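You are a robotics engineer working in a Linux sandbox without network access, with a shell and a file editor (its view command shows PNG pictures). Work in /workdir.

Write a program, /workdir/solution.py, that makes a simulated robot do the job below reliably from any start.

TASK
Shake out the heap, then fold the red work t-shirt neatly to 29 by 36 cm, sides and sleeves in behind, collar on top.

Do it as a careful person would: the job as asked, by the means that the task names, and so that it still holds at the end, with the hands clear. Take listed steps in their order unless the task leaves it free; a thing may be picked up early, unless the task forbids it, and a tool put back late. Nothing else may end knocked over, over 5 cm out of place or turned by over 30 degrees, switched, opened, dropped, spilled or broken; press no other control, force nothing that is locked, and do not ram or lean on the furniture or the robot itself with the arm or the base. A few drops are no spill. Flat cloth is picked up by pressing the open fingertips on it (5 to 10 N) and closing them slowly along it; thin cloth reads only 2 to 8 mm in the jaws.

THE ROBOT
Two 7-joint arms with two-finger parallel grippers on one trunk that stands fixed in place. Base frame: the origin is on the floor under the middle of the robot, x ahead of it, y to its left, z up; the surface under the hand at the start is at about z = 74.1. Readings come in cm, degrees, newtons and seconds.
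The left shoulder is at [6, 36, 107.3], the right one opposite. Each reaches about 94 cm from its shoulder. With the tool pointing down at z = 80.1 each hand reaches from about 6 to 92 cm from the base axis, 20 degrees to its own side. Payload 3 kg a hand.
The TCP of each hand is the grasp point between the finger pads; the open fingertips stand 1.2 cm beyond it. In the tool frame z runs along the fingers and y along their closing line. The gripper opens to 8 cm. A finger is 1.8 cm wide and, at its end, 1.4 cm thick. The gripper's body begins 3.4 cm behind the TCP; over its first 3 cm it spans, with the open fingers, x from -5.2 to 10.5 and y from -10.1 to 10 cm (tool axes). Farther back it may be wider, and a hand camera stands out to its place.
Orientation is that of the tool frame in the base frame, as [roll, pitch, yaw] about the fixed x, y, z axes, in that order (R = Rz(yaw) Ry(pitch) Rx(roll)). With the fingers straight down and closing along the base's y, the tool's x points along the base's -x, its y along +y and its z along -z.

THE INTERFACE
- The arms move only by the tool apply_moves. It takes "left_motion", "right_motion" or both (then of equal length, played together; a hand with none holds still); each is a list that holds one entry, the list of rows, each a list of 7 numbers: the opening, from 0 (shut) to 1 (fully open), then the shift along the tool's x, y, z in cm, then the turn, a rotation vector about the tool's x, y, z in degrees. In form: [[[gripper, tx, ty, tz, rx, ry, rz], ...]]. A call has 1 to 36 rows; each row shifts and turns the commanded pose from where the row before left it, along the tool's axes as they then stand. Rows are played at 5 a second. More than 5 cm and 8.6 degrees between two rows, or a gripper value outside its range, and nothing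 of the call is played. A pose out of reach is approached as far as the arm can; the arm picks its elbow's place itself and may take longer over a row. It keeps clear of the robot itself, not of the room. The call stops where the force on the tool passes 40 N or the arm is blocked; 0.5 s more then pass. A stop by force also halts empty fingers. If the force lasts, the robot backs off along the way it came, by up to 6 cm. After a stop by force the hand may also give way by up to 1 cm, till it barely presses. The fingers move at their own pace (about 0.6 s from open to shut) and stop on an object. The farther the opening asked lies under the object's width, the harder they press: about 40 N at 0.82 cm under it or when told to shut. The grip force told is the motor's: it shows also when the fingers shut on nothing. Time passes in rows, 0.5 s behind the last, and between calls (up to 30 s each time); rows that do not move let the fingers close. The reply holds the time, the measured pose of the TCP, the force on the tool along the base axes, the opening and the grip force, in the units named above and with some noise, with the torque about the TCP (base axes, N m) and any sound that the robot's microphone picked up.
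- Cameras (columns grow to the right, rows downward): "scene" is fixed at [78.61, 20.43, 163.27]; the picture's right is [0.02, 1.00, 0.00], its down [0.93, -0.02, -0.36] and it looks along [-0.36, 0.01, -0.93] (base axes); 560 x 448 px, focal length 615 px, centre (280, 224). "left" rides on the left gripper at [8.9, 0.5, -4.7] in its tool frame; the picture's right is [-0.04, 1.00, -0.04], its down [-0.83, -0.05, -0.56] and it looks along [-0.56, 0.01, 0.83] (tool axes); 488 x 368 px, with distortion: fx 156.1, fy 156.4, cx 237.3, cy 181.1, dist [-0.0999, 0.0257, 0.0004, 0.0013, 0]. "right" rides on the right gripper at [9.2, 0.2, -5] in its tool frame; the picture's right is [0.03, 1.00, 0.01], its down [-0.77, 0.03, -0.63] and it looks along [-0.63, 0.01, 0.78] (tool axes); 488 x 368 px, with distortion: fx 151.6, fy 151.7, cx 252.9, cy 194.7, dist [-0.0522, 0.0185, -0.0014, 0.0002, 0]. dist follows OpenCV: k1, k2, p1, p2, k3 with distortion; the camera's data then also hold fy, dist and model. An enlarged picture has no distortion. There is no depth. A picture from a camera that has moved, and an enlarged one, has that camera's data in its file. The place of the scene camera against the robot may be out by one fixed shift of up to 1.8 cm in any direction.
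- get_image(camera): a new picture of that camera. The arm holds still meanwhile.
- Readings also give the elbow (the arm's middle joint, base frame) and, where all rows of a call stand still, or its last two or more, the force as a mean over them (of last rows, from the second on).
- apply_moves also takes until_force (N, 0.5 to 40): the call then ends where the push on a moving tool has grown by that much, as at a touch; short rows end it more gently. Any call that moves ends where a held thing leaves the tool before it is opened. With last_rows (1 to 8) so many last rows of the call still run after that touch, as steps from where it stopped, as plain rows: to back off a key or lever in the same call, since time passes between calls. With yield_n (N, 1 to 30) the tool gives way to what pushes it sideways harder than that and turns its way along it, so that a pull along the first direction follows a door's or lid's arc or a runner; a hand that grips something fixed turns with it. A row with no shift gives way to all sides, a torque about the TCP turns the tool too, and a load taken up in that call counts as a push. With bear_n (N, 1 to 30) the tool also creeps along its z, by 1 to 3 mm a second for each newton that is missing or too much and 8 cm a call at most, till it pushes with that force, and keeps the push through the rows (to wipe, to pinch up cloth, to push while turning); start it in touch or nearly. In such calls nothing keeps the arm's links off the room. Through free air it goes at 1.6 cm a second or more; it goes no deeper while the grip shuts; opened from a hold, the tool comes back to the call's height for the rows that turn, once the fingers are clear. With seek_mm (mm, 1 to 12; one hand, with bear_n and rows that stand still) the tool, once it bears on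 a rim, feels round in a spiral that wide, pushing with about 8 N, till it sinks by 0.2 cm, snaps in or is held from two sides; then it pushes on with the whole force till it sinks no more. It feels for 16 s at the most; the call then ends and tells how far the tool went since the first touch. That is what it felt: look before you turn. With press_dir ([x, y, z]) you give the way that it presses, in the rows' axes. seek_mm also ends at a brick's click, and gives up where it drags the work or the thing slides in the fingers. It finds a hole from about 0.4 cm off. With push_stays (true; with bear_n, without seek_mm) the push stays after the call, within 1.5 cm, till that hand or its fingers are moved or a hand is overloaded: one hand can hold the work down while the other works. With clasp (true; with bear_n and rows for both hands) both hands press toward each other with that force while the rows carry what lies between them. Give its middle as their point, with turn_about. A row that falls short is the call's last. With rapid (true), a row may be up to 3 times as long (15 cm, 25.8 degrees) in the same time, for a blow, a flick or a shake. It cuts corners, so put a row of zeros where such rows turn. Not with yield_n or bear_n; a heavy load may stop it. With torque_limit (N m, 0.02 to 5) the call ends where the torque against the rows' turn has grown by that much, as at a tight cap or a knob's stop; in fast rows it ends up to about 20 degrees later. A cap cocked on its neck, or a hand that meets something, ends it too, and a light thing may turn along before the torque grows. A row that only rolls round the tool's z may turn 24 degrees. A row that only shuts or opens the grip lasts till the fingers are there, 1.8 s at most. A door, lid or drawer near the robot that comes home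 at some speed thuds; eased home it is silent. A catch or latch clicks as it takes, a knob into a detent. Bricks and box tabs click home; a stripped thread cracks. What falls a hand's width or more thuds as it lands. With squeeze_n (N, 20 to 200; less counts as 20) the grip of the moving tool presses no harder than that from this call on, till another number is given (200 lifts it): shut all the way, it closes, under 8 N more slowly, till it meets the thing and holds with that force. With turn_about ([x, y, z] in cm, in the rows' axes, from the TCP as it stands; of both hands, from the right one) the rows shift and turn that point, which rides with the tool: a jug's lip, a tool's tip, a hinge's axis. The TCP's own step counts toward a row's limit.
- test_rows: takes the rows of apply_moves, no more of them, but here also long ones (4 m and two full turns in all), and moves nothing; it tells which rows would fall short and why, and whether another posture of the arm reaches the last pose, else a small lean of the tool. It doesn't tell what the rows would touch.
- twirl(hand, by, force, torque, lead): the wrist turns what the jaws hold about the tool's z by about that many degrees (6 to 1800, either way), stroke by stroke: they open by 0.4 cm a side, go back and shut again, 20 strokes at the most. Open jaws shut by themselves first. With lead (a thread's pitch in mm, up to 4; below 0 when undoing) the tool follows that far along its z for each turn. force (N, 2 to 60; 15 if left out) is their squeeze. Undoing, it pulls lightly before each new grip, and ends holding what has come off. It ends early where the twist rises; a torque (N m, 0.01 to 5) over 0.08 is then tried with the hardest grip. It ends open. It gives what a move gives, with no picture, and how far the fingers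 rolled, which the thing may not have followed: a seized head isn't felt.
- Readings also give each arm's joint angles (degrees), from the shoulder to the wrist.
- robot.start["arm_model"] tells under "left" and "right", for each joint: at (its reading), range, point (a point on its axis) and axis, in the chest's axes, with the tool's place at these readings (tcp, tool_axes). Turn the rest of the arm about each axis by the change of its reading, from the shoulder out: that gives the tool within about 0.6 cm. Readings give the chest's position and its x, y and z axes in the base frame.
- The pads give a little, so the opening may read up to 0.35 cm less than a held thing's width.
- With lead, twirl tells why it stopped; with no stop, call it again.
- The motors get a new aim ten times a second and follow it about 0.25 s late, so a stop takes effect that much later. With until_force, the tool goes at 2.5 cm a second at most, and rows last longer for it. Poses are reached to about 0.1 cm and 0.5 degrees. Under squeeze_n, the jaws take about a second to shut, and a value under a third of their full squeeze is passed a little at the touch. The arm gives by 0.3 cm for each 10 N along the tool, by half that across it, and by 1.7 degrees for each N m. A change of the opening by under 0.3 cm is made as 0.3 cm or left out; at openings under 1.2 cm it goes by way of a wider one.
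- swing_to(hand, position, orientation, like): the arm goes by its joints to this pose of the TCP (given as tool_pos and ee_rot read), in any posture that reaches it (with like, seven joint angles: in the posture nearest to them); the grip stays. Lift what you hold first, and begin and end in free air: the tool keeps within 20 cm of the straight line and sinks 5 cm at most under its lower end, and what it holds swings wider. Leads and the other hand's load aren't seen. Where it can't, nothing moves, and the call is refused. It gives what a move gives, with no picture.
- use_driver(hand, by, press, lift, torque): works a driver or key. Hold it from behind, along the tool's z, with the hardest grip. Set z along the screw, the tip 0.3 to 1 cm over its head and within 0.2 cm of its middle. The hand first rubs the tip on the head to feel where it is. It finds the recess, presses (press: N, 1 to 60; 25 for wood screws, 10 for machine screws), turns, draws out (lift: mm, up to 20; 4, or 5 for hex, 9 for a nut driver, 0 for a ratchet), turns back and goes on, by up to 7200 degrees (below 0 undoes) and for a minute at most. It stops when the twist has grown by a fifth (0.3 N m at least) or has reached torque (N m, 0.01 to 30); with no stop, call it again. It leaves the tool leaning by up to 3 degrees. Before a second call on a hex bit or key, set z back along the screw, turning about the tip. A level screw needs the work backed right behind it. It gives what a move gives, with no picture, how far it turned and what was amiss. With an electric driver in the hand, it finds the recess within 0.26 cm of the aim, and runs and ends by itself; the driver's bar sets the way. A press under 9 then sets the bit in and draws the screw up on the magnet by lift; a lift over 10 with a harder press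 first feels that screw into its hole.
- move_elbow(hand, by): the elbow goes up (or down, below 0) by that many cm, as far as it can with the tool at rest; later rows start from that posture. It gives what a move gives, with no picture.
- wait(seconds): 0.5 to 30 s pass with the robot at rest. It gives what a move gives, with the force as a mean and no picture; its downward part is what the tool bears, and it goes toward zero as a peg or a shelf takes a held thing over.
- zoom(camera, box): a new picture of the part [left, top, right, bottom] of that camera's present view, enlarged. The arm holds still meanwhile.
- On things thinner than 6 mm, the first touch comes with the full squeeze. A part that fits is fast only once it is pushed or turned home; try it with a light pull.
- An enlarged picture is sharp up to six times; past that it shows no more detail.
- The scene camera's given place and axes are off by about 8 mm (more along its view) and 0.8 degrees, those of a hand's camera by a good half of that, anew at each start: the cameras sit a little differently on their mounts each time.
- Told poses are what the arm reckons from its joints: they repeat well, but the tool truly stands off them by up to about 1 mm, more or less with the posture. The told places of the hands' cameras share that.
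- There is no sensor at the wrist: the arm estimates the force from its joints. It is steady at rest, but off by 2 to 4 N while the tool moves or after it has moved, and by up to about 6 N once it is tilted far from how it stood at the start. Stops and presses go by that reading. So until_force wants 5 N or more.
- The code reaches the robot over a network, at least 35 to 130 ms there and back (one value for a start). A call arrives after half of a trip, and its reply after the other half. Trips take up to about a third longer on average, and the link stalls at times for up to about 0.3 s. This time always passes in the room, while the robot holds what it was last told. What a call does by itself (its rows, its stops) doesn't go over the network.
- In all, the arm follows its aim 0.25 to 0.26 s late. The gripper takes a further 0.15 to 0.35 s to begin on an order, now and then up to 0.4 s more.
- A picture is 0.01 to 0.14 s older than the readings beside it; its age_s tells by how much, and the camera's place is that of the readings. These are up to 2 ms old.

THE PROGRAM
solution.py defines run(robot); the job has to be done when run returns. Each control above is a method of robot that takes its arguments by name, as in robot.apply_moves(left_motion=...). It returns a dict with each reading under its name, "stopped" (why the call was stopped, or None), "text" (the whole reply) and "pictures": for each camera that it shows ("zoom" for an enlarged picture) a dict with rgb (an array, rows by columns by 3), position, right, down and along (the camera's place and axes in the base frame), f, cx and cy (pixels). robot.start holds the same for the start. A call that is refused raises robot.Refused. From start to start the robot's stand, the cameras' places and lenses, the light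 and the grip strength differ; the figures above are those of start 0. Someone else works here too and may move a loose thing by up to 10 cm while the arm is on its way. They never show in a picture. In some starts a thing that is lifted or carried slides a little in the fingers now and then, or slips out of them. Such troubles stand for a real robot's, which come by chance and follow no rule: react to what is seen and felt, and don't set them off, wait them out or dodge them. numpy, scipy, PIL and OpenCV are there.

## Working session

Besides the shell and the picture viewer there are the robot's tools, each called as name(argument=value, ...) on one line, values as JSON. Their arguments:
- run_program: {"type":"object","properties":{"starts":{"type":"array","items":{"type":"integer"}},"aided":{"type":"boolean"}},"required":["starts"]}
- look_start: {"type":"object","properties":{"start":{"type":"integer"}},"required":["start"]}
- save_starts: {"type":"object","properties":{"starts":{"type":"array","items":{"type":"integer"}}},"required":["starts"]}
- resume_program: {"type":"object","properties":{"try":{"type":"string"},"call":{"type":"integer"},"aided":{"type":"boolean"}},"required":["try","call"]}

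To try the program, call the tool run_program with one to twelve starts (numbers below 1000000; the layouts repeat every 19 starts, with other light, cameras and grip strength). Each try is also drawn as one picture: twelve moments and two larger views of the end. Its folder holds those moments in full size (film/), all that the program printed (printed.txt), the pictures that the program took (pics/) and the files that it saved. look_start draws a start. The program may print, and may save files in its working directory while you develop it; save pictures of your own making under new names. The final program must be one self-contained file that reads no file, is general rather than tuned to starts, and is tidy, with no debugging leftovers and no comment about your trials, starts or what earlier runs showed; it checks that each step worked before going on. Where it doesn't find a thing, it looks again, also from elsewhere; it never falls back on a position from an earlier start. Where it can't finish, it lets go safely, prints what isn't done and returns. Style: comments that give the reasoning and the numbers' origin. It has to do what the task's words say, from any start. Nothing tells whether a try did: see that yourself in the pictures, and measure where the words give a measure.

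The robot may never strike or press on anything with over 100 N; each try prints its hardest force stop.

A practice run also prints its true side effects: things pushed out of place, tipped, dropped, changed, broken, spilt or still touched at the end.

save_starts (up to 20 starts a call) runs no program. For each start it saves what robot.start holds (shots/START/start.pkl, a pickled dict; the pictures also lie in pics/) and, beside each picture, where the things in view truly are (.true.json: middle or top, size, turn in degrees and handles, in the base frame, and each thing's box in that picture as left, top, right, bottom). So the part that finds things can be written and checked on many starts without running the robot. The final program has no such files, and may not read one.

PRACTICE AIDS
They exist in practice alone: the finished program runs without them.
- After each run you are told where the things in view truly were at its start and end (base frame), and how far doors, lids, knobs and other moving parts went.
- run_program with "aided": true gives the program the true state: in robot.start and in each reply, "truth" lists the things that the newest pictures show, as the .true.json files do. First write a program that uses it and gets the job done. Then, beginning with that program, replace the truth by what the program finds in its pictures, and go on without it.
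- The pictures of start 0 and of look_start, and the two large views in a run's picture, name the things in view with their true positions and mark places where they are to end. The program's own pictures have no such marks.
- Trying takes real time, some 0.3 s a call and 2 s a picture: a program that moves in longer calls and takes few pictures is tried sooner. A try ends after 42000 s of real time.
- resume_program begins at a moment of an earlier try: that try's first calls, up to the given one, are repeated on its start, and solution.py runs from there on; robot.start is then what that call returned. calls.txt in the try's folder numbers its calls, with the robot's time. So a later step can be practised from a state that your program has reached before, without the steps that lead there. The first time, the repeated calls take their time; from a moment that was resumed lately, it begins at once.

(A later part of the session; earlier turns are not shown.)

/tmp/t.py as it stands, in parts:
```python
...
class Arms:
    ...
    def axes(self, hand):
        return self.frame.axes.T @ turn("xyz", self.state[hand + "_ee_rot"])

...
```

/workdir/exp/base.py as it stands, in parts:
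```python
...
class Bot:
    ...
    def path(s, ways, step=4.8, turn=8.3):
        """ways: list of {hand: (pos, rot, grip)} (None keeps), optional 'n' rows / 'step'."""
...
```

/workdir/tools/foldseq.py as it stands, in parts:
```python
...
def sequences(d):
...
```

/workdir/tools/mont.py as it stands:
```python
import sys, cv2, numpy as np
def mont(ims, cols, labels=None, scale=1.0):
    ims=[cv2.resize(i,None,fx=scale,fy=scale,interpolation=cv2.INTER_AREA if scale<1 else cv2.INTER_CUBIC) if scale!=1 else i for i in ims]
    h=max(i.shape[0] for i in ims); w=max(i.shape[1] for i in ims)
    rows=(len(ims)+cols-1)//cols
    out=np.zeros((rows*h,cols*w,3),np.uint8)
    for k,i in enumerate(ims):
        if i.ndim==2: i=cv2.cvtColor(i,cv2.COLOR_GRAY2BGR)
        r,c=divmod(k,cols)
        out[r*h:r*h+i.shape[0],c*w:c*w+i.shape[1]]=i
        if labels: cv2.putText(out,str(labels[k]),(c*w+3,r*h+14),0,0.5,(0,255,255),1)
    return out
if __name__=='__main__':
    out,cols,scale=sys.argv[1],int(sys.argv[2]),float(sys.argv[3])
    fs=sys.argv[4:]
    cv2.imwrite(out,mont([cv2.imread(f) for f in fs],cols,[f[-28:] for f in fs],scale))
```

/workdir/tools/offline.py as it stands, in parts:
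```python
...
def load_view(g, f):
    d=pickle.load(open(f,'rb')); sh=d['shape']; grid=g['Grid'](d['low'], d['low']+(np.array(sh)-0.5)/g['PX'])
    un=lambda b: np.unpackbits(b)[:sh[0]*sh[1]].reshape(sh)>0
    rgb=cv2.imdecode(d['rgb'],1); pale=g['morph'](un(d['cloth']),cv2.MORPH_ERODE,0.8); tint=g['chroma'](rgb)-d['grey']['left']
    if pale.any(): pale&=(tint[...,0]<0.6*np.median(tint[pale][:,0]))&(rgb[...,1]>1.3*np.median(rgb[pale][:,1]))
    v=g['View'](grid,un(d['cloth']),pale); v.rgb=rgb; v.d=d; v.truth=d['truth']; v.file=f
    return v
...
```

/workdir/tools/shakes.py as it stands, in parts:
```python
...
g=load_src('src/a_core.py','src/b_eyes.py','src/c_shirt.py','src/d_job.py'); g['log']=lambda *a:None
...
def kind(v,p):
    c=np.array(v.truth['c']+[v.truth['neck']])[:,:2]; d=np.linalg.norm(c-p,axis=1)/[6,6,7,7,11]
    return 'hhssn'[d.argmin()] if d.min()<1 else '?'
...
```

View /workdir/view/a.png

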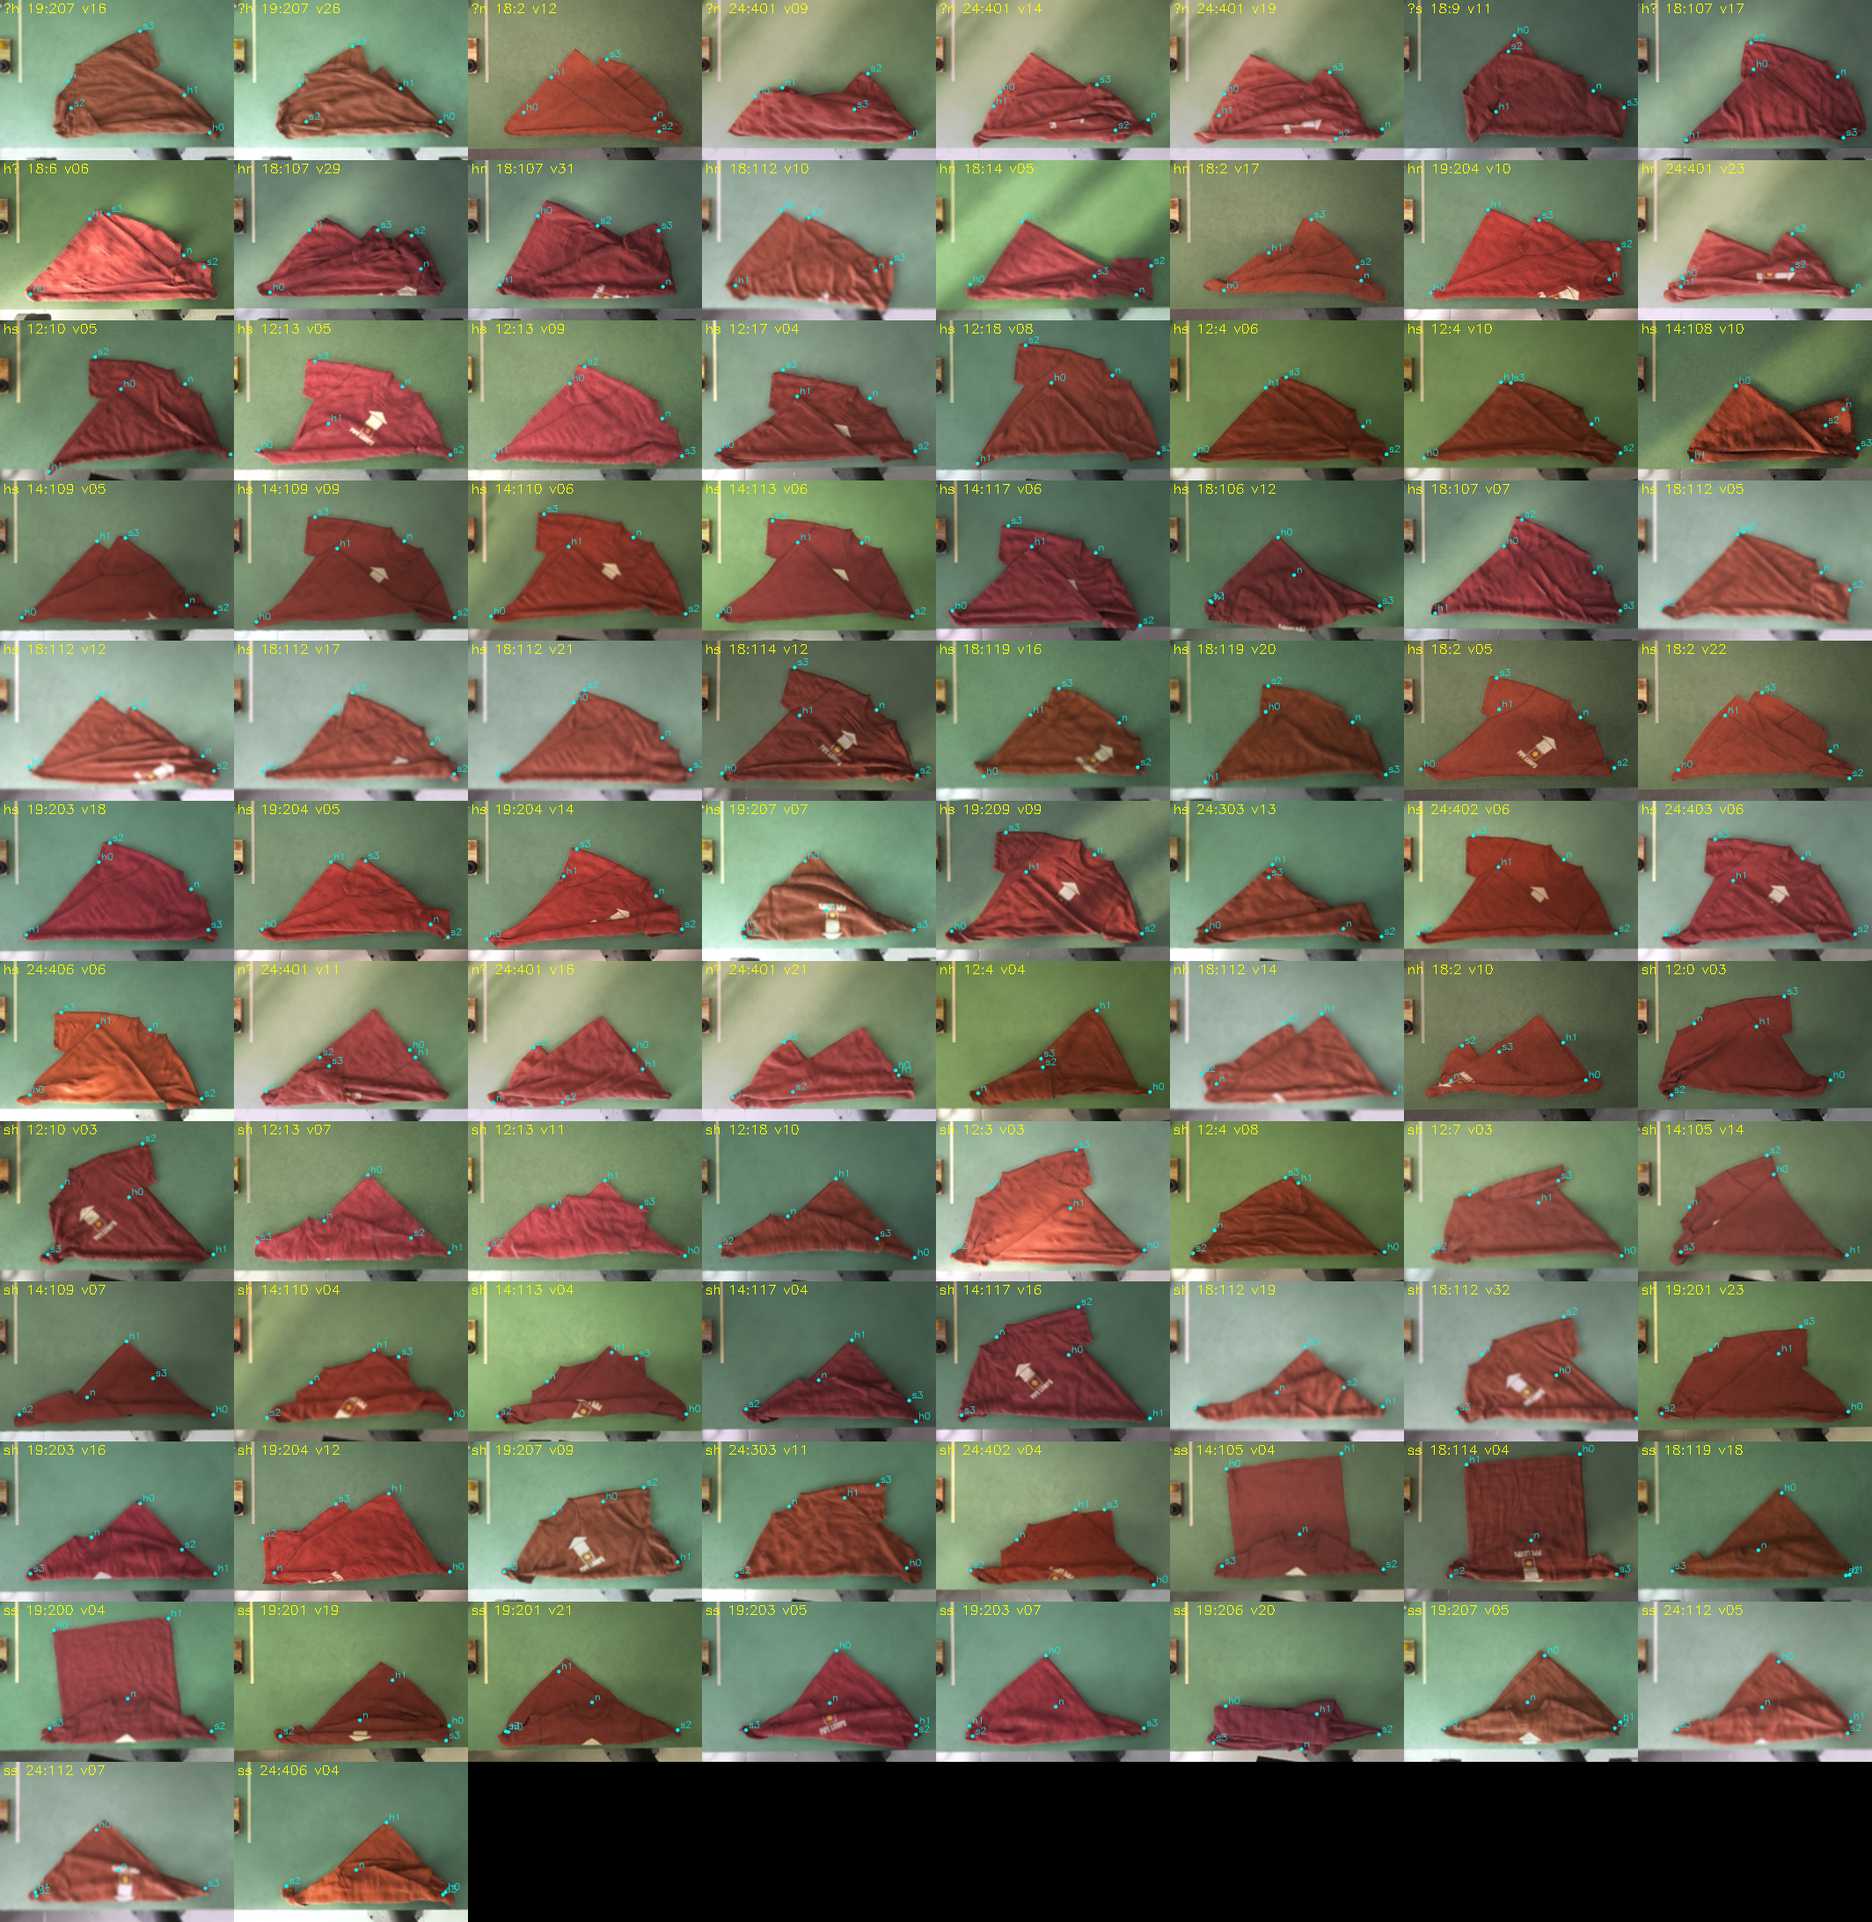

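```bash
cd /workdir && cat > /tmp/t1.py <<'E'
import sys; sys.path.insert(0,'/workdir/tools')
from shakes import *
from collections import Counter,defaultdict
rows=pickle.load(open('/tmp/lays.pkl','rb'))
S=defaultdict(Counter); F=defaultdict(list)
for ends,name,f,acts,bad,nxt in sorted(rows):
    v=load_view(g,f); grp='neck right' if ends[1]=='n' else 'neck left' if ends[0]=='n' else ends
    for d in (-20,-25,-30,-35,-40,-45,-90): S[grp,d][kind(v,g['tip'](v,d)[0])]+=1
    if acts==['spread'] and not bad:
        L=g['fit_layouts'](v)
        if L: F['open' if nxt>2450 else 'FALSE'].append((round(L[0].size,3),round(L[0].misfit,2),ends,round(nxt)))
for k in sorted(S):
    if sum(S[k].values())>4: print(k,dict(S[k]))
for k in F: print(k,[tuple(map(str,x)) for x in sorted(F[k])[:14]])
E
python /tmp/t1.py
```

```text
('?h', -90) {'h': 11}
('?h', -45) {'h': 3, 's': 8}
('?h', -40) {'h': 2, 's': 9}
('?h', -35) {'h': 2, 's': 9}
('?h', -30) {'h': 2, 's': 9}
('?h', -25) {'h': 2, 's': 9}
('?h', -20) {'h': 2, 's': 9}
('hs', -90) {'s': 34}
('hs', -45) {'n': 28, 's': 5, '?': 1}
('hs', -40) {'n': 28, '?': 1, 's': 4, 'h': 1}
('hs', -35) {'n': 28, '?': 3, 's': 1, 'h': 2}
('hs', -30) {'n': 22, '?': 6, 's': 3, 'h': 3}
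('hs', -25) {'n': 18, '?': 9, 's': 4, 'h': 3}
('hs', -20) {'n': 13, 's': 8, '?': 10, 'h': 3}
('neck left', -90) {'?': 4, 'h': 6}
('neck left', -45) {'h': 5, '?': 5}
('neck left', -40) {'?': 6, 'h': 4}
('neck left', -35) {'?': 5, 'h': 5}
('neck left', -30) {'?': 5, 'h': 5}
('neck left', -25) {'?': 5, 'h': 5}
('neck left', -20) {'?': 5, 'h': 5}
('neck right', -90) {'n': 11}
('neck right', -45) {'?': 3, 's': 7, 'n': 1}
('neck right', -40) {'?': 3, 's': 7, 'n': 1}
('neck right', -35) {'?': 1, 's': 10}
('neck right', -30) {'?': 1, 's': 10}
('neck right', -25) {'?': 2, 's': 9}
('neck right', -20) {'?': 2, 's': 9}
('sh', -90) {'h': 89}
('sh', -45) {'s': 75, 'h': 11, '?': 3}
('sh', -40) {'s': 76, 'h': 12, '?': 1}
('sh', -35) {'s': 77, 'h': 12}
('sh', -30) {'s': 77, 'h': 12}
('sh', -25) {'s': 78, 'h': 11}
('sh', -20) {'s': 78, 'h': 11}
('ss', -90) {'s': 13}
('ss', -45) {'h': 3, '?': 6, 's': 4}
('ss', -40) {'h': 5, '?': 4, 's': 4}
('ss', -35) {'h': 10, 's': 3}
('ss', -30) {'h': 12, '?': 1}
('ss', -25) {'h': 12, '?': 1}
('ss', -20) {'h': 12, '?': 1}
open [('0.838', '0.8', 'n?', '2552'), ('0.847', '0.75', 'sh', '3140'), ('0.856', '0.66', '??', '2534'), ('0.873', '0.4', 'nh', '2682'), ('0.885', '0.96', 'sh', '2767'), ('0.886', '0.51', 'sh', '2612'), ('0.9', '0.89', 'nh', '2855'), ('0.902', '0.41', 'sh', '2616'), ('0.908', '0.6', 'sh', '2538'), ('0.909', '0.3', '?h', '2739'), ('0.918', '0.41', 'sh', '2763'), ('0.921', '0.4', '?h', '2875'), ('0.922', '0.34', '?h', '2808'), ('0.922', '0.39', 'sh', '2972')]
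FALSE [('0.834', '0.75', 'n?', '1961'), ('0.865', '0.78', 'hs', '2291'), ('0.865', '0.95', 'n?', '1867'), ('0.89', '0.51', '?h', '2261'), ('0.924', '1.0', 'nh', '1482'), ('0.927', '0.97', 'sh', '2445')]
```

```bash
cd /workdir && cat > /tmp/t2.py <<'E'
import sys; sys.path.insert(0,'/workdir/tools')
from foldseq import *
R=[]
for d in sys.argv[1:]:
    for seq in sequences(d):
        v=seq[-1]; p=g['Packet'](v)
        if p.width>34: continue
        k=np.array(v.truth['k'])[:,:2]; q=(k-p.origin)@p.axes.T; n=(np.array(v.truth['neck'][:2])-p.origin)@p.axes.T; c=(np.array(v.truth['c'])[:,:2]-p.origin)@p.axes.T
        print(d[-3:],'%.1f x %.1f'%(p.width,p.length),'k',q.round(1).tolist(),'neck',n.round(1),'hem',c[:2].round(0).tolist(),'slv',c[2:].round(0).tolist(),v.truth['top'])
        R.append([p.width,p.length,np.ptp(q[:,0]),np.ptp(q[:,1]),n[0]-(q[:,0].max()+q[:,0].min())/2,n[0]-(p.sides[1]-p.sides[-1]+0.45)/2])
print(np.mean(R,0).round(2),np.std(R,0).round(2))
E
python /tmp/t2.py runs/024_*; cd runs; python ../tools/mont.py ../view/a.png 4 1 024_*/portrait.jpg
```

```text
112 27.7 x 34.8 k [[15.0, 32.0], [-11.7, 32.5], [-10.5, -1.0], [13.1, -0.4]] neck [-0.6 33.9] hem [[2.0, 27.0], [7.0, 28.0]] slv [[-2.0, 21.0], [5.0, 17.0]] 4.4
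300 30.6 x 35.7 k [[-11.6, 32.6], [-12.5, 1.0], [12.9, 0.6], [14.9, 32.4]] neck [-0.8 34.4] hem [[2.0, 29.0], [7.0, 28.0]] slv [[1.0, 22.0], [2.0, 18.0]] 4.6
303 27.7 x 37.0 k [[16.0, 34.1], [-9.0, 33.2], [-10.4, -0.4], [14.2, 0.1]] neck [ 1.4 35.5] hem [[6.0, 15.0], [7.0, 28.0]] slv [[-1.0, 24.0], [3.0, 18.0]] 6.1
303 29.1 x 35.8 k [[16.6, 31.6], [-12.0, 33.3], [-11.2, -0.2], [13.3, 0.0]] neck [-1.3 33.7] hem [[-2.0, 31.0], [9.0, 27.0]] slv [[-0.0, 23.0], [6.0, 18.0]] 3.8
306 28.2 x 35.5 k [[14.0, 32.8], [-12.8, 32.2], [-10.8, -0.7], [13.1, -0.3]] neck [-1.6 33.7] hem [[-2.0, 32.0], [6.0, 31.0]] slv [[-2.0, 21.0], [5.0, 17.0]] 3.7
400 28.8 x 35.7 k [[15.8, 31.5], [-12.3, 32.5], [-10.8, -0.3], [12.2, -0.8]] neck [-0.7 34.3] hem [[-1.0, 30.0], [9.0, 30.0]] slv [[-1.0, 21.0], [5.0, 19.0]] 3.8
402 28.5 x 35.0 k [[14.1, 32.5], [-13.5, 31.3], [-13.2, 0.4], [13.9, 0.2]] neck [-0.3 33.5] hem [[-3.0, 29.0], [5.0, 29.0]] slv [[-5.0, 22.0], [5.0, 17.0]] 3.9
403 28.3 x 36.2 k [[13.8, 34.3], [-11.8, 32.2], [-12.5, 1.5], [14.3, 1.7]] neck [ 0.3 33.8] hem [[4.0, 22.0], [2.0, 27.0]] slv [[-0.0, 23.0], [0.0, 17.0]] 6.5
404 28.0 x 34.8 k [[15.2, 31.1], [-13.1, 31.7], [-12.4, 0.2], [12.7, 0.1]] neck [-1.  33.9] hem [[-1.0, 31.0], [6.0, 29.0]] slv [[-2.0, 21.0], [5.0, 18.0]] 3.7
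405 28.8 x 34.8 k [[14.5, 33.2], [-11.4, 33.5], [-11.7, 1.0], [13.3, 0.6]] neck [-1.3 33.8] hem [[4.0, 26.0], [1.0, 14.0]] slv [[-2.0, 22.0], [3.0, 21.0]] 4.9
406 28.8 x 35.6 k [[14.2, 31.5], [-13.9, 31.8], [-12.3, -0.2], [13.4, 0.9]] neck [-0.3 33.9] hem [[-5.0, 32.0], [-1.0, 15.0]] slv [[-3.0, 21.0], [3.0, 20.0]] 4.1
407 29.2 x 35.3 k [[14.8, 30.9], [-8.6, 35.6], [-11.3, 0.5], [13.7, 0.1]] neck [-2.4 33.7] hem [[6.0, 25.0], [11.0, 30.0]] slv [[2.0, 22.0], [5.0, 19.0]] 4.9
[28.65 35.51 27.25 33.13 -2.04 -1.96] [0.76 0.62 0.84 1.05 1.1  1.09]
```

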